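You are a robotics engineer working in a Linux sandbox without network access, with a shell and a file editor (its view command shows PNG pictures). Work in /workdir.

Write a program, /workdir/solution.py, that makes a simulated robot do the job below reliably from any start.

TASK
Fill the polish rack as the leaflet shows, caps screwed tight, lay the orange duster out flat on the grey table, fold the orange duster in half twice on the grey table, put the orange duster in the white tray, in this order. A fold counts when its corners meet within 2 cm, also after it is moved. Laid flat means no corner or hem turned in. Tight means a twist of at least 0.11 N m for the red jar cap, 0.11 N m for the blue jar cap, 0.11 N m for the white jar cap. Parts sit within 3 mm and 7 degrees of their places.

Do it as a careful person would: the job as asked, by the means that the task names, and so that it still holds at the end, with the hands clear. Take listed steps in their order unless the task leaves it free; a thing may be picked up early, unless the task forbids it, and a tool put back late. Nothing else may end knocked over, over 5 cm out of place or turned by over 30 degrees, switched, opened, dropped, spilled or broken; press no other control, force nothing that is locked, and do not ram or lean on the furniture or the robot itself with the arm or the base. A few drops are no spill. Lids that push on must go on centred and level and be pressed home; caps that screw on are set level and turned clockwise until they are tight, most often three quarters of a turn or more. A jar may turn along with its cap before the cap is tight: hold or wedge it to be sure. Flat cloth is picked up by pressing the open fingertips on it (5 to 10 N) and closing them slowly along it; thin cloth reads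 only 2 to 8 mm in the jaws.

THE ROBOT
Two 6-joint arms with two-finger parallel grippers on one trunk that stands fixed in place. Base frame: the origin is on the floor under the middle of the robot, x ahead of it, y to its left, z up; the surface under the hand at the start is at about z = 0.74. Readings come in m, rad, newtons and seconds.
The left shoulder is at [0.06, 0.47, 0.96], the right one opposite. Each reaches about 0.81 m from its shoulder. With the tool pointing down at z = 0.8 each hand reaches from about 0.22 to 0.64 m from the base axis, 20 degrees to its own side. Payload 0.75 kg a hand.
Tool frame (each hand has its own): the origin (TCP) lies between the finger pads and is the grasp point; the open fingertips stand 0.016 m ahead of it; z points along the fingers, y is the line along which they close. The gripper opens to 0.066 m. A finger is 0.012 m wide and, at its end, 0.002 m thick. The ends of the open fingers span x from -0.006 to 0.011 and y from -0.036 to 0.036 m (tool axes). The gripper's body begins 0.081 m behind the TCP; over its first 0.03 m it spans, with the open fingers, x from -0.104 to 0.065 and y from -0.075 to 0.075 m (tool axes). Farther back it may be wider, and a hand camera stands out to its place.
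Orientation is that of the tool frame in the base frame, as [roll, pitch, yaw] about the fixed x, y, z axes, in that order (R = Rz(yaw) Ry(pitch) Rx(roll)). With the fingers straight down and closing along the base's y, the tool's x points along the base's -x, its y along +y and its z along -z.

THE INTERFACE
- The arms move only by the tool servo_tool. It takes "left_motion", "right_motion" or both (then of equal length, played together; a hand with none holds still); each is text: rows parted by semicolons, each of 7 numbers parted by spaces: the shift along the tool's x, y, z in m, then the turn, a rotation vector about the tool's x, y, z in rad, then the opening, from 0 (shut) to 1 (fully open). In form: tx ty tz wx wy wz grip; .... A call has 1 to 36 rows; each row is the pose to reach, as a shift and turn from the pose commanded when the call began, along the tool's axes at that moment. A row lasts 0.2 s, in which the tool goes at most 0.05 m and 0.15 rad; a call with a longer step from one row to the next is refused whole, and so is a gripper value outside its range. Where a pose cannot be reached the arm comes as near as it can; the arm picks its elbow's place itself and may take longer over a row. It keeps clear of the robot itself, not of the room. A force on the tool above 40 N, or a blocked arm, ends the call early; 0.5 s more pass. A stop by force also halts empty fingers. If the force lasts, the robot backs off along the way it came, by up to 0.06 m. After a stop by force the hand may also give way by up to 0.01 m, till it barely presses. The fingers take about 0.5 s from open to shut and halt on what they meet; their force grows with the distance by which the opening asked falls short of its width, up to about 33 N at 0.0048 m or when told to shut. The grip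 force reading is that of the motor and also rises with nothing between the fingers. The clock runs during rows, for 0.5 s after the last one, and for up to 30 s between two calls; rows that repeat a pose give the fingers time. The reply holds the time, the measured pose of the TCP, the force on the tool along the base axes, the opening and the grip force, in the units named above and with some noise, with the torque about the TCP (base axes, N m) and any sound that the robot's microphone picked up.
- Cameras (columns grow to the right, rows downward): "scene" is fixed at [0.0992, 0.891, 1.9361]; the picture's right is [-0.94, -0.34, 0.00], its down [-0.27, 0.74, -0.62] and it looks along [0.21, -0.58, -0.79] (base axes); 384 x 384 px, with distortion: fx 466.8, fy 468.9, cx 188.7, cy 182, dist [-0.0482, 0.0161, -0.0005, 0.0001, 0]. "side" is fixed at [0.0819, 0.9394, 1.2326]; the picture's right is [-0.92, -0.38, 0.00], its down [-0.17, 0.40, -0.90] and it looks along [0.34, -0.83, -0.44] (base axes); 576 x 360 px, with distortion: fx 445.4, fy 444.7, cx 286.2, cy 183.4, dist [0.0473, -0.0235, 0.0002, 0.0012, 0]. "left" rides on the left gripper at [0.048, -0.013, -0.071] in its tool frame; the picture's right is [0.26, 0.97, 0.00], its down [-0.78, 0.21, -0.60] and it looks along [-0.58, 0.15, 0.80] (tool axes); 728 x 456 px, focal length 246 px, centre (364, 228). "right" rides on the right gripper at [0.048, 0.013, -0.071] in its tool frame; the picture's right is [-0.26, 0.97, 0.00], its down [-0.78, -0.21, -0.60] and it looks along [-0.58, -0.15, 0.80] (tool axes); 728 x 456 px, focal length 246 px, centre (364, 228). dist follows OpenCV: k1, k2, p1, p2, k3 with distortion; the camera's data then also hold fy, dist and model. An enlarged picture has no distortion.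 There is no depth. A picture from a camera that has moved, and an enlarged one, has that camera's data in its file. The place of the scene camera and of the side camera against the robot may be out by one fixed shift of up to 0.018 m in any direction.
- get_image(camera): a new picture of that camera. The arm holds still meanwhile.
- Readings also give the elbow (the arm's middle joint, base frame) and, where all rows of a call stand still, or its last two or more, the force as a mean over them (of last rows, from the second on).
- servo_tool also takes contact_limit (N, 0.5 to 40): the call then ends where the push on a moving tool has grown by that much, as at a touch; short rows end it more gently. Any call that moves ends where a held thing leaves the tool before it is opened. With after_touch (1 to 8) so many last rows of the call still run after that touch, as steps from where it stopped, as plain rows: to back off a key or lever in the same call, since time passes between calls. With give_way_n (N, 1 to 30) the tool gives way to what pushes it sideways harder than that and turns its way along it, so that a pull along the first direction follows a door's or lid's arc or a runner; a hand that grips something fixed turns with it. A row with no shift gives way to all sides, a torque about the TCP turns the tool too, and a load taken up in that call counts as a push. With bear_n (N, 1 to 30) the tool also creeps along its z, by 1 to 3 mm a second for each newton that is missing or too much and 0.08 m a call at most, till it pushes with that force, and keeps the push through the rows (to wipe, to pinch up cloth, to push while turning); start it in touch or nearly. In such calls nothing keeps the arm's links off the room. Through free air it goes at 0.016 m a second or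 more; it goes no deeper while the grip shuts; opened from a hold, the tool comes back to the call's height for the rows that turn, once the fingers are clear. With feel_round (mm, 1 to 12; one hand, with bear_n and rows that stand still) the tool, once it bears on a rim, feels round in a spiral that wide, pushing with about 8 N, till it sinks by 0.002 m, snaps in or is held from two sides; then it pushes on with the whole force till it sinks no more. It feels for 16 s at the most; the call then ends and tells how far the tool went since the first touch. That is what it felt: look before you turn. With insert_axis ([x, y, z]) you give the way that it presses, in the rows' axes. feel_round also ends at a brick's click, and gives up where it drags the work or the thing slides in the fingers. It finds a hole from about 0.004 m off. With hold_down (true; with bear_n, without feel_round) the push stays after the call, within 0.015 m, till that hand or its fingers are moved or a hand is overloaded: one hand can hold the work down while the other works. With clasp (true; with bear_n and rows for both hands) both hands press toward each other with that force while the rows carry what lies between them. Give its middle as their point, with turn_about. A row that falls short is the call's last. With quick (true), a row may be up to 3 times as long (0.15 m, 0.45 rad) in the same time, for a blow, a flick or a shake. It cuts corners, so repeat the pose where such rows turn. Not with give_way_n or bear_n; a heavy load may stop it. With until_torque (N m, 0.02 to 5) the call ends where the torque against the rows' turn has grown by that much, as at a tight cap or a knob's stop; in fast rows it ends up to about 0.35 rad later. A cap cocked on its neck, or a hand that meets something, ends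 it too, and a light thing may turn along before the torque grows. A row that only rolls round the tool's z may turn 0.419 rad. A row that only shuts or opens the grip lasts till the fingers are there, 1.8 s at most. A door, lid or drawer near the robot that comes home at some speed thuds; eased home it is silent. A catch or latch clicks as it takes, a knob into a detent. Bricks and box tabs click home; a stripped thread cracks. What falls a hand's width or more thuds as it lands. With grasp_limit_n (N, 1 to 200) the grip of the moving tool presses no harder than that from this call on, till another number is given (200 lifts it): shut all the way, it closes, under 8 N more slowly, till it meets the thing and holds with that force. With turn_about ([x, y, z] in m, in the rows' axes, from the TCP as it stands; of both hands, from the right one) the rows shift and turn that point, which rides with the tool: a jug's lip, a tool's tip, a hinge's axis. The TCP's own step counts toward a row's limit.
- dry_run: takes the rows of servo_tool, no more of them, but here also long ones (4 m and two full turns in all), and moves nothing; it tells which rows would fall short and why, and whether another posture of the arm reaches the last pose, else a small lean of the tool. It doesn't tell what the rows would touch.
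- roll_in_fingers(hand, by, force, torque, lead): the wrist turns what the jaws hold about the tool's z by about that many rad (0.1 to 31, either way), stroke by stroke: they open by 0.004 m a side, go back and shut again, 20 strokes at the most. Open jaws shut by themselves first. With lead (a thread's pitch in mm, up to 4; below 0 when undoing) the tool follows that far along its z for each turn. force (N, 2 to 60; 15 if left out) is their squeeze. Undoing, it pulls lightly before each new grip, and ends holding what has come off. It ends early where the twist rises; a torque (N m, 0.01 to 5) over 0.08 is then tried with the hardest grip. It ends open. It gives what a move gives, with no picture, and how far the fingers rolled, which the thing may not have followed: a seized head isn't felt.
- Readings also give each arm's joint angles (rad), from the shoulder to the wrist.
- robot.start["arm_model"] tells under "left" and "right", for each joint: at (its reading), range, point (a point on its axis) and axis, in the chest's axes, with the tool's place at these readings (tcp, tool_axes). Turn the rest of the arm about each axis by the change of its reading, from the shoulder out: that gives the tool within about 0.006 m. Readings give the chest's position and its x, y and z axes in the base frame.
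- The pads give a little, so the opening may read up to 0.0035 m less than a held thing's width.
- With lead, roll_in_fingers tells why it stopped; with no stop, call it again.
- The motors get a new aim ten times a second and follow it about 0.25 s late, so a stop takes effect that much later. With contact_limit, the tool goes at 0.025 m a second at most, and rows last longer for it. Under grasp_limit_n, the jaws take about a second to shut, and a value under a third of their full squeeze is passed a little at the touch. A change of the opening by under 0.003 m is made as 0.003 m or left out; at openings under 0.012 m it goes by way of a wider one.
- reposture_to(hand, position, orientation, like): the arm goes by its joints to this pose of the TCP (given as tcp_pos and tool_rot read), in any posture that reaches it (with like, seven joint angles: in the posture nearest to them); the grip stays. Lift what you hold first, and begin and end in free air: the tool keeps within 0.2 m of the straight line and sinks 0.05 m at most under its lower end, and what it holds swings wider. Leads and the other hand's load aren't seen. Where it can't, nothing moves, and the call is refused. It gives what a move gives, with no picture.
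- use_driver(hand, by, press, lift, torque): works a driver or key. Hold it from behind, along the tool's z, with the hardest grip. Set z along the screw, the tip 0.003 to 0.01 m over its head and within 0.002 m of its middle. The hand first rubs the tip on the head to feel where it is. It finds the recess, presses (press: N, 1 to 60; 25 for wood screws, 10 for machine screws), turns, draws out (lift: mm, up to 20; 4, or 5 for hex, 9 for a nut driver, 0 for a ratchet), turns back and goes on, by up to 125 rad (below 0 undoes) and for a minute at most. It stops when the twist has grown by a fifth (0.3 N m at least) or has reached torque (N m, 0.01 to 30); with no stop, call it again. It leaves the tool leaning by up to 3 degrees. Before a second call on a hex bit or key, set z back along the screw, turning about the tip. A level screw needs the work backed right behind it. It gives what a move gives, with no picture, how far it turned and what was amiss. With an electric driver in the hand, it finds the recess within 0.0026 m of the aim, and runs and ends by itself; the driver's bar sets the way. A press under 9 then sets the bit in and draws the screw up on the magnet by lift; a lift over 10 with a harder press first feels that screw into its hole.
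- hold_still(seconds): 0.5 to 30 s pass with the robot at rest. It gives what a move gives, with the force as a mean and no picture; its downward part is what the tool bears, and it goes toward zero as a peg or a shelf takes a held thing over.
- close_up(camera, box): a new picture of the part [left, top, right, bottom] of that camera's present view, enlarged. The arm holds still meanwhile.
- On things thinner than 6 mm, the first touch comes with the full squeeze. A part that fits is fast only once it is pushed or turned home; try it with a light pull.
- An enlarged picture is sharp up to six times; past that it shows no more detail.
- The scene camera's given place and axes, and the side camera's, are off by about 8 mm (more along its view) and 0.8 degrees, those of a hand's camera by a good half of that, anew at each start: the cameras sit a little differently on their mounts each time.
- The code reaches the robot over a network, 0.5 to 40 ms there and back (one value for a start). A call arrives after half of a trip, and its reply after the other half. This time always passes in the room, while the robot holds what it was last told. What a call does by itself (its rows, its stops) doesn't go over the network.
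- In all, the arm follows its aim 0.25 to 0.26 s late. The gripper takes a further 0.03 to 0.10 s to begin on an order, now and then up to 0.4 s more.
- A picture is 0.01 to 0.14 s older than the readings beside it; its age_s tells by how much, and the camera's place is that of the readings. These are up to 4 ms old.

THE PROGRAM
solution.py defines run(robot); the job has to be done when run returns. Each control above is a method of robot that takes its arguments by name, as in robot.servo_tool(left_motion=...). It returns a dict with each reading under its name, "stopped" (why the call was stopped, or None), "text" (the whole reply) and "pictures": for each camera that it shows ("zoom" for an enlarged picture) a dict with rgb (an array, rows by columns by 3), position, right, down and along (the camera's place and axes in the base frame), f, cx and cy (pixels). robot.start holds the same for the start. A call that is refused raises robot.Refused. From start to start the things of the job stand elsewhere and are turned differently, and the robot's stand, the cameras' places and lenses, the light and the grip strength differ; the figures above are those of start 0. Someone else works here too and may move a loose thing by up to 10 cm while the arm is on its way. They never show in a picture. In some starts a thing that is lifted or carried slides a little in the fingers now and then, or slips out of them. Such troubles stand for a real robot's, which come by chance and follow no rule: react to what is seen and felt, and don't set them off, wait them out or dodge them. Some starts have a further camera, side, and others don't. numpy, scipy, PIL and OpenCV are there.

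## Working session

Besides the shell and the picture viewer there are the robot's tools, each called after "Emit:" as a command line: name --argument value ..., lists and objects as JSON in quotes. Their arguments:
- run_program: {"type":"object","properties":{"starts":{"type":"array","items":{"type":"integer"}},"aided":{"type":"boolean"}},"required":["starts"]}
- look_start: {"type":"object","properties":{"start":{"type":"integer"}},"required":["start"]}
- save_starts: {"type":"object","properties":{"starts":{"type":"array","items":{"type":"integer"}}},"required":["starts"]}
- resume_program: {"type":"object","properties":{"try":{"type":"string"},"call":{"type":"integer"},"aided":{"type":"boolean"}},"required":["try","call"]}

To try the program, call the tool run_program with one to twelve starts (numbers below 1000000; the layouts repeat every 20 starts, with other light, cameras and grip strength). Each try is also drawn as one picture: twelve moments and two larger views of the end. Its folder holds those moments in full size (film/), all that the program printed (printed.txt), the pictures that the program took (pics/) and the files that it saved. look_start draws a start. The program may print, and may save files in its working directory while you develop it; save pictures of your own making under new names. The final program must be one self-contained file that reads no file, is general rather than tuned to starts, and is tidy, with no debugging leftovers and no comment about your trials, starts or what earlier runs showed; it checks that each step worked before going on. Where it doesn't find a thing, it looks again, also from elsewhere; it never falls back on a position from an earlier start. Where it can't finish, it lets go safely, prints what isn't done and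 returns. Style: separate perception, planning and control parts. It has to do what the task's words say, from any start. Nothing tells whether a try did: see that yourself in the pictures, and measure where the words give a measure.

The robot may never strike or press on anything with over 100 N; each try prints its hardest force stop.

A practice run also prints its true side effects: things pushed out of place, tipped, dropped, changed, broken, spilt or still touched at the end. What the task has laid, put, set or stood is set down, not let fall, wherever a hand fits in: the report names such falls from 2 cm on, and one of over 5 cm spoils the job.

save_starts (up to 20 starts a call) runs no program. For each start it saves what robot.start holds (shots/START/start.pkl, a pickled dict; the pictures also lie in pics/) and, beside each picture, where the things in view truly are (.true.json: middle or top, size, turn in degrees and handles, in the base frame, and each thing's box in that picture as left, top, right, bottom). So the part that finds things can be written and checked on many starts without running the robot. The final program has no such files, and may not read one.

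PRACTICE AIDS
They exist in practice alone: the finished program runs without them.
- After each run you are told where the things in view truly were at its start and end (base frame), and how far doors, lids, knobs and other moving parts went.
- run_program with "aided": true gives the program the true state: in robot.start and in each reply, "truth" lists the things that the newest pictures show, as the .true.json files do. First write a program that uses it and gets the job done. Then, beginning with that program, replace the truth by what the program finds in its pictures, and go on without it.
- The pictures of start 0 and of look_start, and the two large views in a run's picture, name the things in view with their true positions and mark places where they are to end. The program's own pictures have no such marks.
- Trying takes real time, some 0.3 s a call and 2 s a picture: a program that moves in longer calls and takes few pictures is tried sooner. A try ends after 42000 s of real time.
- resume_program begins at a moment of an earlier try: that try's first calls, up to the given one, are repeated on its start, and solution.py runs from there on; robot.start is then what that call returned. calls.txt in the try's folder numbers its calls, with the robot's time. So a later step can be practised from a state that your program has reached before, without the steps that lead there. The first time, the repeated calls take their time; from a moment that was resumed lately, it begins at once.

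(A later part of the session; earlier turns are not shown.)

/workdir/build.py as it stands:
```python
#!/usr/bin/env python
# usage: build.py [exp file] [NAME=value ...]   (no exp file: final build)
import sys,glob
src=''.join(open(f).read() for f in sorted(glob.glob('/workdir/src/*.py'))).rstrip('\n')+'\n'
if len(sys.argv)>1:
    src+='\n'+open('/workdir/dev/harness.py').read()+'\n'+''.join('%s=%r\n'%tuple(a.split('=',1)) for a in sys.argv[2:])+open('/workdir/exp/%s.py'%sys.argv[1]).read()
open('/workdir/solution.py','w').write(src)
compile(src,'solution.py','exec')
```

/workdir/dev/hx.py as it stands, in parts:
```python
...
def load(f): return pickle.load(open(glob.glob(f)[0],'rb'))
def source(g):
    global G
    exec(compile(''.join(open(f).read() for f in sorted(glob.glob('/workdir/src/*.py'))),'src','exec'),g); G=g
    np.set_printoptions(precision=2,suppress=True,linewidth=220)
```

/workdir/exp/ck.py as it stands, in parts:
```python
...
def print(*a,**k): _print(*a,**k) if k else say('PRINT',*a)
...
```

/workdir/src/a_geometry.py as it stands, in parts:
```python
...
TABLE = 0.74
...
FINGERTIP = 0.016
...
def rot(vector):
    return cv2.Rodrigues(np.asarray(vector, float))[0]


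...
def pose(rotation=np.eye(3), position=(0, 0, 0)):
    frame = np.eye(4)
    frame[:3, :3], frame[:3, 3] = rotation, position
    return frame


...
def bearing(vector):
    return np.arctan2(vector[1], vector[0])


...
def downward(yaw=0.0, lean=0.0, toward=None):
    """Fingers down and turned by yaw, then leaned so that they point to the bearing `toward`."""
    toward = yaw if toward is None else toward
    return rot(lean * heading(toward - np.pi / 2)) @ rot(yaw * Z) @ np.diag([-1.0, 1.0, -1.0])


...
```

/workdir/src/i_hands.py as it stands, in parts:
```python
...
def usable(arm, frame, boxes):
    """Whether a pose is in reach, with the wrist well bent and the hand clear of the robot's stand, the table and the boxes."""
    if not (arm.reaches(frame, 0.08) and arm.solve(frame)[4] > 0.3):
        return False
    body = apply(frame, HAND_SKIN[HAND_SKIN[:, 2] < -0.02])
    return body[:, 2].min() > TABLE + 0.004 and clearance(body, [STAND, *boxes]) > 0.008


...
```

```bash
cd /workdir && cat src/g_cloth.py src/i_hands.py src/f_table.py; cat dev/harness.py exp/e1.py exp/ck.py exp/d1.py exp/rk.py exp/r1.py
```

```text
# ======================================================================================
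# Perception: the duster
# ======================================================================================

SIDE = 0.27
THICKNESS = 0.004
STEP = 0.002


def orangeness(colours, white):
    """Above zero for the duster's colour, below it for everything else."""
    red, green, blue = np.moveaxis(colours / white + 0.01, -1, 0)
    return np.minimum(np.log(red / green) - 0.31, np.log(green / blue) - 0.12)


def evenly_spaced(outline):
    """A closed outline, smoothed, running anticlockwise in steps of STEP."""
    if np.cross(outline, np.roll(outline, -1, axis=0))[:, 2].sum() < 0:
        outline = outline[::-1]
    outline = np.mean([np.roll(outline, shift, axis=0) for shift in range(-2, 3)], axis=0)
    way = np.r_[0, np.cumsum(norm(np.diff(outline, axis=0)))]
    return np.column_stack([np.interp(np.arange(0, way[-1] + STEP / 2, STEP), way, values) for values in outline.T])


class Spread:
    """The duster's outline, as far as all the views agree on it."""

    def __init__(self, views, z=TABLE + THICKNESS):
        self.chart = chart = Chart((0.15, -0.7), (0.85, 0.6), z, 0.0015)
        seen = np.array([view.sees(chart.points, 0.02) for view in views])
        orange = np.array([orangeness(view.colours(chart.points), view.white()) > 0 for view in views]) & seen
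        mask = (orange.any(axis=0) & (orange == seen).all(axis=0)).astype(np.uint8)
        mask = cv2.morphologyEx(cv2.morphologyEx(mask, cv2.MORPH_CLOSE, np.ones((3, 3))), cv2.MORPH_OPEN, np.ones((3, 3)))
        contours, _ = cv2.findContours(mask, cv2.RETR_EXTERNAL, cv2.CHAIN_APPROX_NONE)
        contour = max(contours, key=cv2.contourArea, default=np.zeros((1, 1, 2), np.int32))
        self.area = cv2.contourArea(contour) * chart.cell ** 2
        self.outline = evenly_spaced(chart.place(contour[:, 0]))
        self.mask = cv2.drawContours(np.zeros_like(mask), [contour], -1, 1, cv2.FILLED)
        self.centre = chart.points[self.mask > 0].mean(axis=0)
        blind = cv2.dilate((~seen.any(axis=0)).astype(np.uint8), np.ones((7, 7)))
        self.unseen = self.outline[pixels(blind, chart.cells(self.outline) + 0.5) > 0]

    def at(self, index):
        return self.outline[np.asarray(index) % len(self.outline)]

    def angles(self, reach):
        """The outline's inner angle at each of its points, measured over `reach` steps to either side."""
        ahead, behind = (np.roll(self.outline, shift, axis=0) - self.outline for shift in (-reach, reach))
        return (bearing(behind.T) - bearing(ahead.T)) % (2 * np.pi)

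    def tips(self):
        """The outline's sharp points: their indices, and how much each looks like a corner of the duster."""
        near, middle, far = (self.angles(reach) for reach in (8, 14, 20))
        sharpness = near + middle
        sharpest = np.min([np.roll(sharpness, shift) for shift in range(-10, 11)], axis=0)
        found = np.flatnonzero((sharpness == sharpest) & (middle < 2.3))
        misfit = ((near - 1.75) / 0.5) ** 2 + ((middle - 1.65) / 0.45) ** 2 + ((far - 1.6) / 0.5) ** 2
        return found, np.exp(-misfit[found] / 2)

    def inward(self, index):
        return unit(np.cross(Z, self.at(index + 5) - self.at(index - 5)))

    def axis(self, direction):
        """The way along a side of a squarish outline that is nearest to a direction."""
        angle = np.radians(cv2.minAreaRect(self.outline[:, :2].astype(np.float32))[2])
        return heading(bearing(direction) + wrap(angle - bearing(direction), np.pi / 2))

    def corners(self):
        """The far left, far right, near left and near right corners of a squarish outline."""
        ahead = self.axis(X)
        return self.outline[[np.argmax(self.outline @ (a * ahead + b * np.cross(Z, ahead))) for a in (1, -1) for b in (1, -1)]]

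    def edge(self, point, inward):
        """Where the outline crosses the line through a point near it."""
        offsets = (self.outline - point) * [1, 1, 0]
        near = (norm(np.cross(offsets, inward)) < 0.006) & (norm(offsets) < 0.04)
        if not near.any():
            raise Setback("the duster's edge is not where it should be")
        return self.outline[near].mean(axis=0)

    def is_rectangle(self, depth, width, tolerance):
        far_left, far_right, near_left, near_right = self.corners()
        spans = [far_left - near_left, far_right - near_right, far_left - far_right, near_left - near_right,
                 far_left - near_right, far_right - near_left]
        wanted = np.repeat([depth, width, np.hypot(depth, width)], 2)
        return not len(self.unseen) and np.all(np.abs(norm(spans) - wanted) < tolerance) and self.area > 0.94 * depth * width

    def left_end(self, expected):
        """The far left corner of the duster folded once, and the way its far hem runs into it; None if it does not show."""
        index = np.argmax(self.outline @ (X + Y) - 9 * (norm((self.outline - expected)[:, :2]) > 0.06))
        far_hem, left_hem = self.at(index - np.arange(8, 40)), self.at(index + np.arange(8, 50))
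        onward, nearward = unit(far_hem[:8].mean(axis=0) - far_hem[-8:].mean(axis=0)), unit(left_hem[-8:].mean(axis=0) - left_hem[:8].mean(axis=0))
        if (norm((self.at(index) - expected)[:2]) > 0.06 or abs(onward @ nearward) > 0.25
                or norm(self.unseen - self.at(index)).min(initial=1) < 0.06):
            return None
        onward = unit(0.4 * onward + 0.6 * np.cross(nearward, Z))
        far = np.cross(onward, Z)
        return np.median(left_hem[:20] @ onward) * onward + np.median(far_hem[:15] @ far) * far + self.outline[0, 2] * Z, onward

    def handle(self, index, corner):
        """Where the inner fingertip lands for a pinch at a corner or a hem, the way inward, and its leeway."""
        inward = unit(unit(self.at(index + 12) - self.at(index)) + unit(self.at(index - 12) - self.at(index))) if corner else self.inward(index)
        return at_height(self.at(index) + (0.031 if corner else 0.024) * inward, TABLE), inward, 0.95 if corner else 0.6

    def handle_pairs(self):
        """Pairs of places that may lie on one hem, the likeliest first.

        Each comes with its merit and with how far apart the hands may draw it. The first place is a corner.
        """
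        (indices, likeness), found = self.tips(), []
        likeness = 0.1 + 0.9 * likeness
        for a, b in itertools.combinations(range(len(indices)), 2):
            chord, steps = norm(self.at(indices[a]) - self.at(indices[b])), indices[b] - indices[a]
            way = STEP * min(steps, len(self.outline) - steps)
            merit = likeness[a] * likeness[b] * (0.6 + 0.4 * np.exp(-((way - SIDE) / 0.03) ** 2)) * np.interp(chord, [0.1, 0.15, 0.28, 0.3], [0, 1, 1, 0.1])
            if merit > 0:
                found.append((merit, [self.handle(indices[k], True) for k in (a, b)], 0.22 if merit > 0.2 else chord - 0.02))
        for k, sense in itertools.product(range(len(indices)), (1, -1)):
            for steps in range(20, 132, 2):
                stretch = self.at(indices[k] + sense * np.arange(steps + 1)) - self.at(indices[k])
                if norm(np.cross(stretch, unit(stretch[-1]))).max() > 0.008:
                    break
            if steps * STEP > 0.14:
                handles = [self.handle(indices[k], True), self.handle(indices[k] + sense * (steps - 14), False)]
                found.append((0.5 * likeness[k] * steps * STEP / SIDE, handles, 0))
        return sorted(found, key=lambda pair: -pair[0])


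# The hand as boxes in the tool's frame: the rail, the camera, the bracket, the wrist, the fingers' roots and their ends.
HAND = np.array([[[-40, -78, -125], [40, 78, -81]], [[30, -30, -110], [66, 30, -65]], [[-112, -35, -180], [-30, 35, -95]],
                 [[-45, -45, -260], [45, 45, -125]], [[-16, -55, -81], [16, 55, -30]], [[-8, -35, -30], [8, 35, 16]]]) / 1000
HAND_SKIN = np.array([low + (high - low) * [a, b, c] for low, high in HAND for a in np.linspace(0, 1, 4)
                      for b in np.linspace(0, 1, 4) for c in (0, 0.5, 1) if {0, 1} & {a, b}])
LEANS = np.array(sorted(([a, b, 0] for a in np.arange(-15, 16) * 0.08 for b in np.arange(-15, 16) * 0.08), key=norm))
UPRIGHT = np.zeros(3)
PINCH_WIDTH = 0.042
STAND = (pose(), (0.35, 1.3, 0.855))


def tip_of(frame):
    return apply(frame, FINGERTIP * Z)


def yaw_of(frame):
    return bearing(-turning(frame[:3, 2], -Z) @ frame[:3, 0])


def lean_of(frame):
    """A level vector that points the way the fingers lean and is as long as the lean's angle."""
    return unit(frame[:3, 2] * [1, 1, 0]) * angle_between(frame[:3, 2], -Z)


def at_tip(tip, yaw, lean):
    turn = downward(yaw, norm(lean), bearing(lean))
    return pose(turn, tip - FINGERTIP * turn[:, 2])


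def hand_gap(a, b):
    """The least distance between two hands."""
    points = np.vstack([apply(inv(a) @ b, HAND_SKIN), apply(inv(b) @ a, HAND_SKIN)])[:, None]
    return norm(np.maximum(np.maximum(HAND[:, 0] - points, points - HAND[:, 1]), 0)).min()


def usable(arm, frame, boxes):
    """Whether a pose is in reach, with the wrist well bent and the hand clear of the robot's stand, the table and the boxes."""
    if not (arm.reaches(frame, 0.08) and arm.solve(frame)[4] > 0.3):
        return False
    body = apply(frame, HAND_SKIN[HAND_SKIN[:, 2] < -0.02])
    return body[:, 2].min() > TABLE + 0.004 and clearance(body, [STAND, *boxes]) > 0.008


def stances(arm, tip, yaw, lean, boxes, count=40):
    """The usable poses with the fingertips at a point that lean most nearly as wished, each with a cost."""
    frames = ((extra @ extra, at_tip(tip, yaw, lean + extra)) for extra in LEANS if norm(lean + extra) < 1.2)
    found = list(itertools.islice((option for option in frames if usable(arm, option[1], boxes)), count))
    if not found:
        raise Setback(f"the {arm.side} hand cannot reach {np.round(tip, 2)}")
    return found


def pinch_stances(arm, inner, inward, slack, width, boxes, turn=0.0, tilts=(0.0,)):
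    """Poses with one fingertip at `inner` and the other outward of it, give or take `slack`, each with a cost.

    The wrist keeps room for a later `turn`. A tilt makes the fingers point that much inward.
    """
    found = []
    for stray, half in itertools.product(np.unique(np.linspace(-slack, slack, 9)), (-np.pi / 2, np.pi / 2)):
        closing = heading(bearing(inward) + stray)
        tip, yaw = inner - width / 2 * closing, bearing(closing) + half
        roll = wrap(yaw - arm.bearing_to(tip))
        if clearance([inner, inner - width * closing], boxes) < 0.014:
            continue
        for lean, tilt in itertools.product(np.arange(-0.6, 0.95, 0.1), tilts) if max(abs(roll), abs(roll + turn)) < 2.4 else []:
            frame = at_tip(tip, yaw, lean * heading(yaw) + tilt * closing)
            if usable(arm, frame, boxes) and arm.reaches(shifted(frame, 0.06 * Z)):
                found.append((0.6 * stray ** 2 + 0.5 * lean ** 2 + 2 * abs(tilt - tilts[0]) + 0.05 * (abs(roll) + abs(roll + turn)), frame))
    if not found:
        raise Setback(f"the {arm.side} hand cannot pinch at {np.round(inner, 2)}")
    return found


def within_reach(arm, point):
    """The point, or else the nearest one that the arm can hold its fingertips at."""
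    outward = (point - arm.shoulder) * [1, 1, 0]
    return point - unit(outward) * max(0, norm(outward) - np.interp(point[2], [TABLE, TABLE + 0.2, TABLE + 0.4], [0.67, 0.75, 0.71]))


def cheapest(options):
    """From each arm's (cost, pose) options, the cheapest choice in which the hands keep apart; also gives its cost."""
    for choice in sorted(itertools.product(*options.values()), key=lambda choice: sum(cost for cost, _ in choice)):
        frames = [frame for _, frame in choice]
        if len(frames) == 1 or hand_gap(*frames) > 0.04:
            return dict(zip(options, frames)), sum(cost for cost, _ in choice)
    raise Setback("the hands would be in each other's way")


def plan_hem_pinch(arms, spread, boxes):
    """Chooses two places on the crumpled duster for the hands, if there are any.

    Returns the hands' poses, how far apart to draw them, and how far left of the hem's middle they then are.
    """
    best = (0,)
    for merit, handles, length in spread.handle_pairs()[:8]:
        for sense in (1, -1):
            span = sense * (handles[0][0] - handles[1][0])
            turn = wrap(np.pi / 2 - bearing(span))
            if abs(turn) > 1.8 or merit < best[0]:
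                continue
            try:
                frames, cost = cheapest({arm: pinch_stances(arm, *handle, PINCH_WIDTH, boxes, turn, (0, 0.15))
                                         for arm, handle in zip(arms, handles[::sense])})
            except Setback:
                continue
            offset = 0 if length else sense * max(0, 0.225 - norm(span)) / 2
            best = max(best, (merit * np.exp(-0.2 * cost - 0.05 * abs(turn)), frames, length, offset), key=lambda plan: plan[0])
    return best[1:]


# ======================================================================================
# Perception: the dish, the tray and the free part of the table
# ======================================================================================

def tray_pattern(name, size, radius, insets, turns, likeness):
    bend = [radius * heading(angle) for angle in np.linspace(0, 2 * np.pi, 16, endpoint=False) + np.pi / 16]
    rims = [np.array([point + np.sign(point) * [size[0] / 2 - radius - inset, size[1] / 2 - radius - inset, 0] + size[2] * Z
                      for point in bend]) for inset in insets]
    return Pattern(name, size, Shape([], rims, 0.003), along_outline(rectangle(0, 0, *size), sum(size[:2]) / 3)[0], turns, likeness)


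DISH = tray_pattern("dish", (0.21, 0.24, 0.03), 0.016, [0.0021], 2, lambda red, green, blue: np.clip(4 * (blue - red) / (blue + red), 0, 1))
TRAY = tray_pattern("tray", (0.215, 0.215, 0.025), 0.008, [0, 0.004], 4,
                    lambda red, green, blue: np.clip(6 * (np.minimum(red, blue) - 1), -0.5, 1))


def find_tray(view, pattern, place, reach):
    """The pose of the dish or the tray within reach of a place, or None."""
    floor = np.vstack([along_outline(pattern.box(-inset)[:4], 0.01)[0] for inset in (0.02, 0.035, 0.05)]) + 0.004 * Z
    for guess in pattern.guesses(view, at_height(place, TABLE), reach):
        fit = fit_shape([view], pattern.shape, guess, (0.008, 0.005, 0.003), (0.03, 0.03, 1e-4, 1e-4, 1e-4, 0.2))
        points = apply(fit.frame, floor)
        colours, white = view.colours(points[view.sees(points)]), view.white()
        colours = colours[orangeness(colours, white) < 0] / white + 0.03
        if fit.visible > 0.6 and fit.matched > 0.2 and len(colours) > 30 and np.median(pattern.likeness(*colours.T)) > 0.4:
            return fit.frame
    return None


def bare_run(view, start, direction):
    """How far bare table stretches from a point, as the median over some lines side by side; None if out of sight."""
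    steps = np.arange(0, 0.45, 0.002)
    lines = start + steps[:, None] * direction + np.linspace(-0.04, 0.04, 9)[:, None, None] * np.cross(Z, direction)
    seen = view.sees(lines)
    ends = np.argmin(seen & np.all(np.abs(view.tints(lines)) < [0.12, 0.12, 0.45], axis=-1), axis=1)
    sure = seen[np.arange(len(ends)), np.minimum(ends + 3, len(steps) - 1)] & (ends > 0)
    return np.median(steps[ends[sure]]) if sure.sum() > 3 else None


import sys,time,os; sys.path.insert(0,'/workdir/dev')
import hx; hx.G=globals()
np.set_printoptions(precision=1,suppress=True,linewidth=220)
class D: n=0; clock=0; truth={}; t0=time.time(); f=open('out.txt','w'); reply=None; verbose=False; nv=0
def say(*a): print('[%d %.0fs/%.0f]'%(D.n,D.clock,time.time()-D.t0),*a,file=D.f,flush=True)
def mm(x): return np.round(np.asarray(x)*1000,1)
def dg(x): return np.round(np.degrees(x),1)
def diff(A,B): return '%s %s'%(mm(A[:3,3]-B[:3,3]),dg(rotvec(A[:3,:3]@B[:3,:3].T)))
_call=Body.call
def call(s,control,**kw):
    D.n+=1; r=_call(s,control,**kw); D.clock=r.get('clock',D.clock)
    if 'left_tcp_pos' in r: D.reply=r
    for t in r.get('truth') or []: D.truth[t['name']]=t
    short=[k for k in r if 'short' in k]
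    if r.get('stopped') or short or D.verbose: say('  call',control,{k:v for k,v in kw.items() if 'motion' not in k},r.get('stopped'),[(k,r[k]) for k in short])
    return r
Body.call=call
_play=Body.play
def play(s,routes,*a,**k):
    before={arm:(arm.joints.copy(),arm.lag.copy(),D.n) for arm in routes}; r=_play(s,routes,*a,**k)
    with open('moves.txt','a') as f:
        for arm,route in routes.items():
            if not r and not k.get('pressing') and D.n==before[arm][2]+1: print(int(arm.sense),*np.round(np.r_[before[arm][0],before[arm][1],route[-1],arm.joints,arm.lag,k.get('rest',0),len(route)],5),file=f)
    return r
Body.play=play
_look=Body.look
os.makedirs('v',exist_ok=True)
def look(s,*a,**k):
    v=_look(s,*a,**k); v.n=D.n; hx.dump(v,'v/%04d.pkl'%D.n); return v
Body.look=look
def snap(body,cam='scene',at=None,rad=.25):
    """dev picture from a fixed camera"""
    p=D.cams.get(cam) or D.cams['scene']; cam=cam if cam in D.cams else 'scene'
    if at is None: r=body.call('get_image',camera=cam); im=r['pictures'][cam]['rgb']
    else:
        d=np.array(at)-p['position']; z=d@p['along']; c=np.array([p['f']*(d@p['right'])/z+p['cx'],p['f']*(d@p['down'])/z+p['cy']]); q=p['f']*rad/z; H,W=p['rgb'].shape[:2]
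        try: r=body.call('close_up',camera=cam,box=[int(x) for x in (max(0,c[0]-q),max(0,c[1]-q*H/W),min(W,c[0]+q),min(H,c[1]+q*H/W))]); im=r['pictures']['zoom']['rgb']
        except Setback: return
    cv2.imwrite('v/%04d.png'%D.n,im[...,::-1])
def checkpoint(name,obj):
    hx.dump((obj,D.n,D.truth,D.cams),'ck_%s.pkl'%name); say('checkpoint',name,'at call',D.n)
def begin(robot):
    D.cams={k:v for k,v in robot.start['pictures'].items() if k in('scene','side')}
    for t in robot.start.get('truth') or []: D.truth[t['name']]=t
def restore(robot,run,name):
    obj,D.n,D.truth,D.cams=hx.load('/workdir/runs/%s*/ck_%s.pkl'%(run,name)); obj.body.robot=robot
    for a in obj.body.arms: a.friction=getattr(a,'friction',FRICTION); a.reversals=getattr(a,'reversals',np.zeros(6))
    return obj
def watch(name,show,owner=None):
    f=getattr(owner,name) if owner else globals()[name]
    def g(*a,**k):
        try: r=f(*a,**k)
        except Setback as e: say(name,'Setback',e); raise
        say(name,show(r,*a,**k)); return r
    if owner: setattr(owner,name,g)
    else: globals()[name]=g
def cloth_truth():
    d=D.truth.get('orange duster',{}); return (mm(d.get('own_corners',0)).astype(int).tolist(),'top',d.get('top_z'),'open',d.get('lies_open'))
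def chart_png(views,sp=None,lo=(.22,-.3),hi=(.75,.35),z=TABLE+.004,marks=()):
    ch=Chart(lo,hi,z,.001); im=np.zeros(ch.points.shape,np.float32)
    for v in views[::-1]: s=v.sees(ch.points); im[s]=(v.colours(ch.points)/v.white()*170)[s]
    im=np.clip(im,0,255).astype(np.uint8)
    if sp is not None: cv2.polylines(im,[ch.cells(sp.outline).astype(np.int32)],True,(0,255,0))
    for c in D.truth.get('orange duster',{}).get('own_corners',[]): cv2.circle(im,tuple(int(x) for x in ch.cells(c)),3,(0,0,255),-1)
    for c in marks: cv2.circle(im,tuple(int(x) for x in ch.cells(c)),4,(255,0,255),-1)
    cv2.imwrite('v/%04dc.png'%D.n,im.transpose(1,0,2)[::-1,::-1,::-1])
def run(robot):
    import traceback
    try: main(robot)
    except BaseException as e: say('EXC',repr(e)[:300],[(f.name,f.lineno) for f in traceback.extract_tb(e.__traceback__) if f.name not in('g','run','call','play')][-5:])
def part_truth(name):
    return [t for k,t in D.truth.items() if k.split()[0]==name.split()[0] and ('jar' in k or 'block' in k)][0]
def seat_error(p):
    t=part_truth(p.name); r=D.truth['beech polish rack']; c=apply(inv(rack_pose(*r['centre'][:2],np.radians(r['yaw']+90))),t['centre'])
    return mm(c-[POCKET_X,POCKETS[p.pocket],RACK_FLOOR+p.form.size[2]/2]),t['yaw']-r['yaw'],t['tilt'],{k:v for k,v in t.items() if k not in('name','box','centre','size','yaw','tilt','foot_top_z')},r['centre'][:2],r['yaw']
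# folds + tow from a flat checkpoint
exec(open('/workdir/exp/g1.py').read())
for kv in globals().get('P','').split(','):
    if kv: globals()[kv.split('=')[0]]=float(kv.split('=')[1])
def label():
    C=C4(); o=np.argsort(-C[:,1]); L=sorted(o[:2],key=lambda i:C[i,2]); R=sorted(o[2:],key=lambda i:C[i,2]); return [L[0],L[1],R[1],R[0]]
_offs=offs
def offs(tag): _offs(tag,-1)
def shape(sp): return 'spans',spans(sp),'a%.3f'%(sp.area/SIDE**2)
_oot=DusterWork.open_on_table
def _o(w,aw):
    say('end',[(describe(a.tool),I(tip_of(a.tool)[2]-TABLE),float(mm(a.opening))) for a in aw])
    if len(aw)==1 and getattr(D,'pics',1): refresh(w,tip_of(w.right.tool),.17)
    _oot(w,aw)
DusterWork.open_on_table=_o
watch('slide',lambda r,w,p,f,g:(p.name,fl(f),'>',fl(g),'=',fl(r)),DusterWork)
watch('pinch',lambda r,w,G,*a:[(describe(T),float(mm(a.opening))) for a,T in G.items()],DusterWork)
def _ss(sp,w,place,z=TABLE):
    c=sp.centre; chart_png(D.views,sp,c[:2]-.13,c[:2]+.13,z+.012); offs('stack'); return shape(sp),'miss',I((c-place)[:2]),'trail',dg(bearing(w.trail))
watch('survey_stack',_ss,DusterWork)
watch('far_left_corner',lambda r,w,e:(I(r[0]-e)[:2],dg(bearing(r[1]))),DusterWork)
def adopt(w):
    if not hasattr(w,'edge'):
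        w.edge=w.mat[0,3]-.21; w.homes=w.dish_home,w.bench.tray; w.front[1]=min(w.mat[1,3]-.145,.23)-.2
def f1(w):
    c=w.fold_once(w.sp); w.sp=w.survey(along_outline(rectangle(*c[:2],.18,.3,TABLE),.05)[0],TABLE+.008); say(*shape(w.sp)); w.order=label(); checkpoint('f1',w)
def f2(w):
    D.order=w.order; w.sp=w.survey_stack(w.fold_twice(w.sp)); refresh(w,w.sp.centre); checkpoint('f2',w)
def f3(w):
    D.order=w.order; w.sp=w.put_away(w.sp); say('tray',fl(w.bench.tray),'inside',I(.1035-np.abs(apply(inv(w.bench.tray),w.sp.outline)[:,:2]).max())); refresh(w,w.sp.centre); checkpoint('f3',w)
def pairs(tag):
    C=C4()[D.order]; say(tag,'L',I(C[1]-C[0]),'R',I(C[2]-C[3]))
def nip(w,sp,arm,along,inner,width,tilt,close=0.,depth=.004,top=.008):
    FL,FR,NL,NR=sp.corners(); inward=unit(FR+NR-FL-NL); q=sp.edge(FL+along*np.cross(inward,Z),inward)
    G=cheapest({arm:pinch_stances(arm,at_height(q+inner*inward,TABLE),inward,0,width,w.boxes(),0,(tilt,tilt-.1))})[0]; w.hover(G)
    w.pinch(G,width,depth,.03); refresh(w,q+.02*Z,.1); w.open_on_table({arm:-inward}); w.body.move({arm:parking(arm)}); refresh(w,q+.02*Z,.1)
def pat(w,sp,arm,inset=.02):
    C=C4()[D.order].mean(0); cs=sp.corners(); q=cs[np.argmin(norm((cs-C)[:,:2]))]; r=unit((cs.mean(0)-q)*[1,1,0]); p=at_height(q+inset*r,TABLE+.005)
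    G=cheapest({arm:stances(arm,p,arm.bearing_to(p)+wrap(bearing(r)+np.pi/2-arm.bearing_to(p),np.pi),UPRIGHT,w.boxes(),1)})[0]; w.hover(G,.05,.014)
    w.body.move(G,speed=.04,rest=3,pressing=True); say('pat z',I(tip_of(arm.tool)[2]-TABLE),arm.force); w.withdraw({arm:UPRIGHT}); refresh(w,p,.1)
def start_no():
    import re; return int(re.search(r'start(\d+)',os.getcwd()).group(1))
_print=print
def print(*a,**k): _print(*a,**k) if k else say('PRINT',*a)
def I(x): return np.round(np.asarray(x)*1000).astype(int).tolist()
def fl(F): return '%s y%.0f'%(mm(F[:2,3]),dg(bearing(F[:3,0])))
def describe(T): return 'y%.0f l%.0f>%.0f'%(dg(yaw_of(T)),dg(norm(lean_of(T))),dg(bearing(T[:3,2])))
def C4(): return np.array(D.truth['orange duster']['own_corners'])
def spans(sp):
    a,b,c,d=sp.corners(); return I(norm([a-c,b-d,a-b,c-d,a-d,b-c]))
def ordered(C): c=C.mean(0); return C[[np.argmax((C-c)@d) for d in ([1,1,0],[1,-1,0],[-1,1,0],[-1,-1,0])]]
_Spread=Spread.__init__
def _init(s,views,*a,**k): _Spread(s,views,*a,**k); D.views=views
Spread.__init__=_init
def _sv(sp,w,*a,**k):
    hx.dump((D.views,C4(),w),'v/%04ds.spr'%D.n); chart_png(D.views,sp,(w.front[0]-.07,w.front[1]-.22),(w.front[0]+.37,w.front[1]+.22)); c=sp.corners()
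    return 'v%d a%.2f'%(len(D.views),sp.area/SIDE**2),spans(sp)[:4],'at',I((c[2]+c[3])/2-w.front)[:2],'z',I(ordered(C4())[:,2]-.743),D.truth['orange duster'].get('lies_open')
watch('survey',lambda *a,**k:_sv(*a,**k),DusterWork)
def _pl(r,a,sp,b): return r and ([(I(tip_of(T)[:2]),describe(T)) for T in r[0].values()],I(r[1:]))
watch('plan_hem_pinch',_pl)
_ch=DusterWork.check_hold
def _check(w,arms,*a): say('hold',[(x.side[0],I(tip_of(x.tool)[2]),float(mm(x.opening)),round(x.force[2])) for x in arms]); _ch(w,arms,*a)
DusterWork.check_hold=_check
def pairs1():
    C=C4(); out=[]
    for k in np.argsort(-C[:,1])[[0,3]]:
        o=np.argsort(norm((C-C[k])[:,:2]))[1]; lo,hi=sorted((k,o),key=lambda i:C[i,2]); out.append(I(C[hi]-C[lo]))
    return out
watch('fold_once',lambda r,w,*a,**k:('FOLD1 top-bottom L,R',pairs1()),DusterWork)
def ready(robot):
    begin(robot); b=Bench(Body(robot)); b.prepare_left(); b.prepare_right(); checkpoint('ready',b); return b
exec(open('/workdir/exp/e1.py').read())
def main(robot):
    w=restore(robot,'047_start%d'%start_no(),'flat'); adopt(w); f1(w); f2(w); f3(w); w.put_back()
def fl(F): return '%s y%.0f t%.1f'%(mm(F[:3,3]),dg(bearing(F[:3,0])),dg(angle_between(F[:3,2],Z)))
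watch('choose_grip',lambda r,a,p,*k:(p.name,fl(p.frame),'w',r.width,r.opening,dg(rotvec(r.tool[:3,:3]@np.diag([-1,1,-1]))),'roll',float(dg(a.solve(p.frame@r.tool)[5]))))
watch('fit_in_hand',lambda r,v,f,e:(round(r.visible,2),round(r.matched,2),diff(inv(v.tool)@r.frame,inv(v.tool)@e)))
watch('creep',lambda r,b,a,p,t,w,g:(mm(g[-1]),mm(apply(a.tool,p)-t),a.force),Body)
watch('line_up',lambda r,b,a,p,t,w,**k:(mm(apply(a.tool,p)-t),float(dg(angle_between(a.tool[:3,2],w))),mm(a.friction)),Body)
watch('stir_down',lambda r,b,a,p,t:(mm(apply(a.tool,p)-t),a.force,'jaws',a.tool[:3,1]),Body)
_fs=fit_shape
def fit_shape(v,s,f,spans,*a):
    r=_fs(v,s,f,spans,*a); D.fs=getattr(D,'fs',[])[-4:]+[(round(float(r.visible),2),round(float(r.matched),2))]
    return r
_rr=refit_rack
def refit_rack(v,o,c):
    D.fs=[]; r=_rr(v,o,c); say('rack',D.fs,r is not None and diff(r,o)); return r
def cap_truth(p):
    t=D.truth[p.name.replace('cap','jar cap')]; j=D.truth[p.pocket+' compound jar']; r=D.truth['beech polish rack']
    return mm(np.subtract(t['centre'],j['centre'])),'yaw',t['yaw'],'tilt',t['tilt'],'jar',j['centre'],j['yaw'],j['tilt'],'rack',r['centre'][:2],r['yaw']
watch('feel_in',lambda r,b,a:(a.force,D.reply.get('the left tool went since the first touch')),Body)
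_roll=Body.roll
def roll(b,a,x,*k,**o):
    r=_roll(b,a,x,*k,**o); D.tw=getattr(D,'tw',[])+[(round(float(x),2),a.twist)+(('STOP',) if r else ())]; return r
Body.roll=roll
def twl(*a): t,D.tw=getattr(D,'tw',[]),[]; return [x for x in t if x[0]>0]
watch('screw_tight',twl,RackWork)
watch('height_over_seat',lambda r,w,p:(p.name,r and float(mm(r))),RackWork)
watch('fit_in_seat',lambda r,v,p,s:(D.fs[-3:],r is not None and diff(r,s)))
watch('best_pose',lambda r,v,f,g,*a,**k:(round(r.visible,2),round(r.matched,2),diff(r.frame,g[0])) if len(v)==1 else '')
_say=say
def say(*a):
    if a[-1]!='' if isinstance(a[-1],str) else True: _say(*a)
watch('survey',lambda r,w,p:[(q.name,q.frame is not None and fl(q.frame)) for q in w.parts if q not in w.seated],RackWork)
watch('put_in',lambda r,w,p:('SEAT',p.name,(cap_truth(p) if p.form is CAP else seat_error(p)) if D.truth else None),RackWork)
_print=print
def print(*a,**k): _print(*a,**k) if k else say('PRINT',*a)
def start_no():
    import re; return int(re.search(r'start(\d+)',os.getcwd()).group(1))
exec(open('/workdir/exp/rk.py').read())
def main(robot):
    begin(robot); b=Bench(Body(robot)); b.prepare_left(); checkpoint('left',b); w=RackWork(b); w.fill(); checkpoint('rack',w)
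    b.prepare_right(); checkpoint('ready',b)
```

```bash
cd /workdir && cat > dev/t30.py <<'E'
import sys; sys.path.insert(0,'/workdir/dev'); import hx; hx.source(globals())
for n in('f1','f2','f3'):
    o,N,T,c=hx.load('/workdir/runs/071_start431*/ck_%s.pkl'%n); print(n,{k:v for k,v in T['orange duster'].items()})
E
python dev/t30.py; cat exp/g1.py | head -30; cat dev/dry.py; cat l.sh; cat src/h_plan.py
```

```text
f1 {'name': 'orange duster', 'centre': [0.378, -0.014, 0.747], 'corners': [[0.326, 0.118, 0.763], [0.303, -0.143, 0.76], [0.438, -0.151, 0.755], [0.442, 0.121, 0.746]], 'top_z': 0.779, 'own_corners': [[0.436, 0.124, 0.744], [0.442, 0.121, 0.746], [0.438, -0.151, 0.755], [0.433, -0.151, 0.743]], 'lies_open': 0.5}
f2 {'name': 'orange duster', 'centre': [0.391, -0.097, 0.752], 'corners': [[0.315, -0.153, 0.743], [0.453, -0.168, 0.75], [0.462, -0.035, 0.746], [0.344, -0.024, 0.761]], 'top_z': 0.783, 'own_corners': [[0.456, -0.032, 0.743], [0.462, -0.035, 0.746], [0.457, -0.034, 0.757], [0.451, -0.053, 0.767]], 'lies_open': 0.27}
f3 {'name': 'orange duster', 'centre': [0.647, -0.363, 0.756], 'corners': [[0.573, -0.427, 0.753], [0.703, -0.436, 0.747], [0.718, -0.3, 0.758], [0.584, -0.291, 0.752]], 'top_z': 0.776, 'own_corners': [[0.583, -0.293, 0.747], [0.584, -0.291, 0.752], [0.581, -0.299, 0.761], [0.604, -0.3, 0.771]], 'lies_open': 0.27}
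exec(open('/workdir/exp/ck.py').read())
DusterWork.check_hold=_ch
def _sv(*a,**k): return ""
def offs(tag,hand=1):
    C=C4()[D.order]; d=C-C[0]; t=D.truth['orange duster']; r=unit((C.mean(0)-t['centre'])*[1,1,0]); out=rot(-hand*np.pi/4*Z)@r; side=rot(hand*np.pi/4*Z)@r
    say('OFFS',tag,'out',I(d@out)[1:],'side',I(d@side)[1:],'z',I(C[:,2]-.743),'MAX',I(norm(C[:,None]-C).max()),I(norm((C[:,None]-C)[...,:2]).max()),'top',t['top_z'])
def edge_point(sp,q,inward):
    t=np.cross(Z,inward); P=sp.outline; P=P[(np.abs((P-q)@t)<.006)&(norm((P-q)[:,:2])<.035)]; return P.mean(0)
def refresh(w,at,rad=.15): snap(w.body,'side',at,rad)
def take(w,sp,where='diag',tilt=.28,width=.056,inner=.048,along=.035,depth=.004):
    arm=w.right; FL,FR,NL,NR=sp.corners(); away=unit(FR+FL-NR-NL); left=np.cross(Z,away)
    if where=='diag': inward=unit(left-away); q=FR
    elif where=='right': inward=left; q=edge_point(sp,FR-along*away,inward)
    else: inward=-away; q=edge_point(sp,FR+along*left,inward)
    G=cheapest({arm:pinch_stances(arm,at_height(q+inner*inward,TABLE+.01),inward,0,width,w.boxes(),wrap(-bearing(inward)),(tilt,))})[0]; w.hover(G); say(describe(G[arm]))
    w.pinch(G,width,depth,.03); yaw=yaw_of(arm.tool); p=at_height(tip_of(arm.tool),TABLE); o=arm.opening
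    refresh(w,p+.03*inward+.02*Z,.13); C=C4()[D.order]-tip_of(arm.tool); say('pinched in',I(C@inward),'z',I(C[:,2]))
    w.glide({arm:[(p+d*inward+z*Z,yaw,l*inward) for d,z,l in((.005,.04,tilt),(.03,.1,tilt),(.07,.17,.2),(.09,.23,.2))]},speed=.1); w.check_hold([arm])
    refresh(w,p+.08*inward+.15*Z,.19); C=C4()[D.order]-tip_of(arm.tool); say('open',mm([o,arm.opening]),'lifted in',I(C@inward),'z',I(C[:,2]))
    return inward,yaw
def to_tray(w,inward,yaw,where,lean=.7,endz=.026):
    arm=w.right; T=w.bench.tray; c=at_height(T[:3,3],TABLE); b=wrap(bearing(T[:3,0]),np.pi/2)
    if where=='diag': b=wrap(b+np.pi/4-.4,np.pi/2)+.4; back,L=.085,.18
    else: back,L=.055,.125
    u=heading(b); yaw+=wrap(b-bearing(inward)); end=c-back*u+(where!='diag')*(where=='right' or -1)*.025*np.cross(u,Z)
    w.glide({arm:[(within_reach(arm,end+.75*L*u+(L+.05)*Z),yaw,.3*u)]},speed=.15,rest=2)
    w.glide({arm:[(within_reach(arm,end+d*L*u+(endz+z*L)*Z),yaw,l*lean*u) for d,z,l in((.8,.9,.45),(.7,.7,.6),(.5,.5,.75),(.25,.25,.9),(0,0,1))]},speed=.1)
    refresh(w,c,.17); say('end',describe(arm.tool),mm(arm.opening))
    w.open_on_table({arm:-u}); v=w.bench.view_of(arm,apply(T,TRAY.box())); offs('tray'); chart_png([v],None,c[:2]-.15,c[:2]+.15,TABLE+.015); refresh(w,c,.15)
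def raw(w,tag,u,at=None,rad=.17):
"""offline kinematic dry run of the dev build: python dev/dry.py START"""
import sys,os,types
st=sys.argv[1] if len(sys.argv)>1 else '431'
d='/tmp/dry_start'+st; os.makedirs(d,exist_ok=True); os.chdir(d)
G={'__name__':'sol'}; exec(compile(open('/workdir/solution.py').read(),'solution.py','exec'),G); globals().update({k:v for k,v in G.items() if k[:2]!='__'})
def play(s,routes,grip=None,**k):
    for a,r in routes.items():
        a.joints=r[-1]; a.reported=a.forward(r[-1])
        if grip is not None: a.grip=grip; a.opening=max(.005,grip*FULL_OPENING)
def servo(s,rows,**k):
    for a,t in rows.items(): a.grip=t[-1][6]; a.opening=max(.005,a.grip*FULL_OPENING); a.reported=a.reported@nudge(np.array(t[-1])); a.joints=a.inverse(a.reported)
    return {'stopped':None}
Body.play=play; Body.servo=servo
class Stop(BaseException): pass
def look(*a,**k): raise Stop('look')
Body.look=look
G['snap']=G['chart_png']=lambda *a,**k:None
def fake(w,points=None,z=TABLE):
    c=np.mean(points,0); e=np.ptp(points,axis=0); sp=Spread.__new__(Spread); d=(.14,.14) if abs(e[0]-e[1])<.02 else (.137,.27)
    sp.outline=G['evenly_spaced'](np.vstack([along_outline(rectangle(*c[:2],*d,z),.002)[0]])); sp.centre=at_height(c,z); sp.area=d[0]*d[1]; sp.unseen=np.zeros((0,3)); D.views=[]; return sp
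DusterWork.survey=fake
def flc(w,e): w.body.move({w.left:vantage(w.left,e+rectangle(-0.06,-0.02,0.2,0.14,0),Y)}); sys.stdout.write('gap %.3f\n'%hand_gap(w.left.tool,w.right.tool)); return e,Y
DusterWork.far_left_corner=flc
_slide=DusterWork.slide
def slide(w,p,f,g): D.goal=g; r=_slide(w,p,f,g); D.goal=None; return r
DusterWork.slide=slide; D.goal=None
Bench.locate=lambda b,p,place: D.goal if D.goal is not None else getattr(b,p.name)
Bench.view_of=lambda *a,**k:None
G['say']=lambda *a:a and str(a[0]).startswith(('EXC','y','end','dry','pinch','slide')) and sys.stdout.write(' '.join(map(str,a))+'\n')
G['DRY']=True
G['run'](types.SimpleNamespace(start={},Refused=KeyError)); print('dry run done')
#!/bin/bash
# l.sh RUN [from-pattern]: compact log, optionally from the first line matching a pattern
for f in /workdir/runs/$1*/out.txt; do echo "== $(basename $(dirname $f))"; sed -E 's/array//g; s/np\.float64//g; s/ [0-9]+s\/[0-9]+\]//; s/[(),\x27]//g; s/ +/ /g; s/\[ /[/g; s/^\[//' $f | awk -v p="$2" 'p==""||$0~p{on=1} on'; done
# ======================================================================================
# Planning
# ======================================================================================

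SIGHT_LINE = unit(np.array([-0.23, 0.0, 1.0]))


def parking(arm):
    """Where a hand waits, high up and to its own side."""
    place = arm.shoulder + [0.22, -0.06 * arm.sense, 0.1]
    return pose(downward(arm.bearing_to(place)), place)


def looking_at(arm, target, turn, distance):
    """The tool pose of this orientation whose camera has the target in clear view past the fingers."""
    eye = arm.true_mount(arm.errors)[:3, 3]
    return pose(turn, target - turn @ (eye + SIGHT_LINE * distance))


def sight_test(arm):
    """A function that tells which points the camera would see from a tool pose, past the open fingers."""
    mount = arm.true_mount(arm.errors)
    clear = cv2.erode(clear_of_fingers(mount, FULL_OPENING), np.ones((21, 21)))

    def in_sight(frame, points):
        columns, rows = np.clip(pinhole(frame @ mount, points), 0, PICTURE - 1).astype(int).T
        return clear[rows, columns] > 0

    return in_sight


def vantage(arm, points, side=None):
    """A pose from which the camera sees the points, from near by and steeply above, or from the given side."""
    centre, in_sight, options = np.mean(points, axis=0), sight_test(arm), []
    home = arm.bearing_to(centre)
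    for lean, swing, roll, distance in itertools.product(np.arange(-0.3, 0.8, 0.12), (-0.8, 0, 0.8),
                                                         np.linspace(-1.6, 1.6, 9), (0.17, 0.22, 0.28, 0.35, 0.42)):
        frame = looking_at(arm, centre, downward(home + roll, lean, home + swing), distance)
        if frame[2, 3] > TABLE + 0.11 and frame[0, 3] > 0.2 and arm.reaches(frame):
            rays = unit(apply(frame, arm.mount[:3, 3]) - points)
            steepness = rays[:, 2] if side is None else np.maximum(rays @ unit(Z + 0.6 * side), 0)
            options.append((np.mean(in_sight(frame, points) * steepness ** 1.5) - 0.4 * distance - 0.02 * abs(roll), frame))
    if not options:
        raise Setback(f"the {arm.side} hand cannot get a view of {np.round(centre, 2)}")
    return max(options, key=lambda option: option[0])[1]


def calibration_poses(arm, pattern, frame, count):
    """Poses that see the pattern and differ as much as possible in every joint."""
    centre, in_sight, options = frame[:3, 3], sight_test(arm), []
    marks = apply(frame, pattern.shape.edges(Z)[0][::12])
    steepest = 0.45 if norm(centre - arm.shoulder) < 0.7 else 0.8
    low, high = ([0.22, -0.55], [centre[0], 0.15]) if pattern is RACK else ([centre[0] - 0.08, -0.1], [centre[0] + 0.15, 0.15])
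    draws = np.random.default_rng(0).uniform([*low, 0.14, -1.7, 0, -np.pi], [*high, 0.42, 1.7, steepest, np.pi], (12000, 6))
    for x, y, height, roll, lean, toward in draws:
        place = np.array([x, centre[1] + y, TABLE + height])
        tool = pose(downward(arm.bearing_to(place) + roll, lean, toward), place)
        if angle_between(place - centre, Z) < 1.0 and in_sight(tool, marks).mean() > 0.85 and arm.reaches(tool, 0.1):
            joints = arm.solve(tool)
            if abs(joints[3]) < 0.9 and 0.4 < joints[4] < 1.9:
                options.append((tool, joints * [2, 1.5, 1, 1.5, 1, 1], norm(place - centre) + 0.08))
    if len(options) < count:
        raise Setback(f"the {arm.side} hand cannot get the {pattern.name} into view")
    nearest = min(distance for _, _, distance in options)
    postures = np.array([posture for _, posture, _ in options])
    merit = np.array([(nearest / distance) ** 0.7 for _, _, distance in options])
    chosen = [int(np.argmin(norm(postures - postures.mean(axis=0))))]
    while len(chosen) < count:
        chosen.append(int(np.argmax(merit * norm(postures[:, None] - postures[chosen]).min(axis=1))))
    tour = chosen[:1]
    while len(tour) < count:
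        tour.append(min(set(chosen) - set(tour), key=lambda k: norm(postures[k] - postures[tour[-1]])))
    return [options[k][0] for k in tour]
```

```bash
cd /workdir
./build.py && cat > dev/t31.py <<'E'
import sys; sys.path.insert(0,'/workdir/dev'); import hx; hx.source(globals())
w,N,T,c=hx.load('/workdir/runs/071_start431*/ck_f1.pkl'); arm=w.right
print('edge',w.edge,'mat',w.mat[:2,3],'dish',w.bench.dish[:2,3],'tray',w.bench.tray[:2,3],'front',w.front)
def tl(tip,way,tilt,lean):
    t=rot(tilt*np.cross(way,Z))@downward(bearing(way)-np.pi/2,lean); return pose(t,tip-FINGERTIP*t[:,2])
B=[]
for x in(.38,.40,.42):
  for yl in(0,-.03,-.06,-.09,-.12):
    print(x,yl,[(round(ph,1),max([round(th,2) for th in np.arange(0,1.2,.05) if usable(arm,tl(np.array([x,yl-.03,TABLE+.022]),Y,-th,ph),B)],default=None)) for ph in np.arange(0,.85,.2)])
for x in(.38,.42):
  for yr in(-.03,-.09,-.15,-.2):
    print('pinch',x,yr,[(round(ph,1),max([round(th,2) for th in np.arange(0,.85,.05) if usable(arm,tl(np.array([x,yr+.01,TABLE+.024*np.sin(th)]),Y,th,ph),B)],default=None)) for ph in np.arange(0,.85,.2)])
E
python dev/t31.py | sed 's/np.float64//g'
```

```text
edge 0.29083163547104796 mat [0.5 0.3] dish [ 0.42 -0.35] tray [ 0.69 -0.36] front [ 0.32 -0.04  0.74]
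0.38 0 [((0.0), (0.2)), ((0.2), (0.3)), ((0.4), (0.4)), ((0.6), (0.5)), ((0.8), (0.55))]
0.38 -0.03 [((0.0), (0.3)), ((0.2), (0.45)), ((0.4), (0.55)), ((0.6), (0.65)), ((0.8), (0.6))]
0.38 -0.06 [((0.0), (0.45)), ((0.2), (0.6)), ((0.4), (0.7)), ((0.6), (0.75)), ((0.8), (0.6))]
0.38 -0.09 [((0.0), (0.6)), ((0.2), (0.7)), ((0.4), (0.8)), ((0.6), (0.75)), ((0.8), (0.6))]
0.38 -0.12 [((0.0), (0.7)), ((0.2), (0.85)), ((0.4), (0.85)), ((0.6), (0.75)), ((0.8), (0.6))]
0.4 0 [((0.0), (0.15)), ((0.2), (0.25)), ((0.4), (0.35)), ((0.6), (0.45)), ((0.8), (0.5))]
0.4 -0.03 [((0.0), (0.25)), ((0.2), (0.4)), ((0.4), (0.5)), ((0.6), (0.6)), ((0.8), (0.6))]
0.4 -0.06 [((0.0), (0.4)), ((0.2), (0.5)), ((0.4), (0.65)), ((0.6), (0.75)), ((0.8), (0.6))]
0.4 -0.09 [((0.0), (0.5)), ((0.2), (0.65)), ((0.4), (0.75)), ((0.6), (0.75)), ((0.8), (0.6))]
0.4 -0.12 [((0.0), (0.65)), ((0.2), (0.8)), ((0.4), (0.85)), ((0.6), (0.75)), ((0.8), (0.6))]
0.42 0 [((0.0), (0.05)), ((0.2), (0.2)), ((0.4), (0.3)), ((0.6), (0.4)), ((0.8), (0.5))]
0.42 -0.03 [((0.0), (0.2)), ((0.2), (0.35)), ((0.4), (0.45)), ((0.6), (0.55)), ((0.8), (0.65))]
0.42 -0.06 [((0.0), (0.3)), ((0.2), (0.45)), ((0.4), (0.6)), ((0.6), (0.7)), ((0.8), (0.65))]
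0.42 -0.09 [((0.0), (0.45)), ((0.2), (0.6)), ((0.4), (0.7)), ((0.6), (0.75)), ((0.8), (0.65))]
0.42 -0.12 [((0.0), (0.6)), ((0.2), (0.75)), ((0.4), (0.85)), ((0.6), (0.75)), ((0.8), (0.65))]
pinch 0.38 -0.03 [((0.0), (0.8)), ((0.2), (0.7)), ((0.4), (0.35)), ((0.6), (0.45)), ((0.8), (0.4))]
pinch 0.38 -0.09 [((0.0), (0.8)), ((0.2), (0.65)), ((0.4), (0.25)), ((0.6), (0.35)), ((0.8), (0.25))]
pinch 0.38 -0.15 [((0.0), (0.8)), ((0.2), (0.6)), ((0.4), (0.15)), ((0.6), (0.2)), ((0.8), (0.1))]
pinch 0.38 -0.2 [((0.0), (0.8)), ((0.2), (0.6)), ((0.4), (0.1)), ((0.6), (0.1)), ((0.8), None)]
pinch 0.42 -0.03 [((0.0), (0.8)), ((0.2), (0.75)), ((0.4), (0.35)), ((0.6), (0.4)), ((0.8), (0.4))]
pinch 0.42 -0.09 [((0.0), (0.8)), ((0.2), (0.7)), ((0.4), (0.3)), ((0.6), (0.35)), ((0.8), (0.25))]
pinch 0.42 -0.15 [((0.0), (0.8)), ((0.2), (0.7)), ((0.4), (0.2)), ((0.6), (0.25)), ((0.8), (0.1))]
pinch 0.42 -0.2 [((0.0), (0.8)), ((0.2), (0.7)), ((0.4), (0.1)), ((0.6), (0.15)), ((0.8), None)]
```

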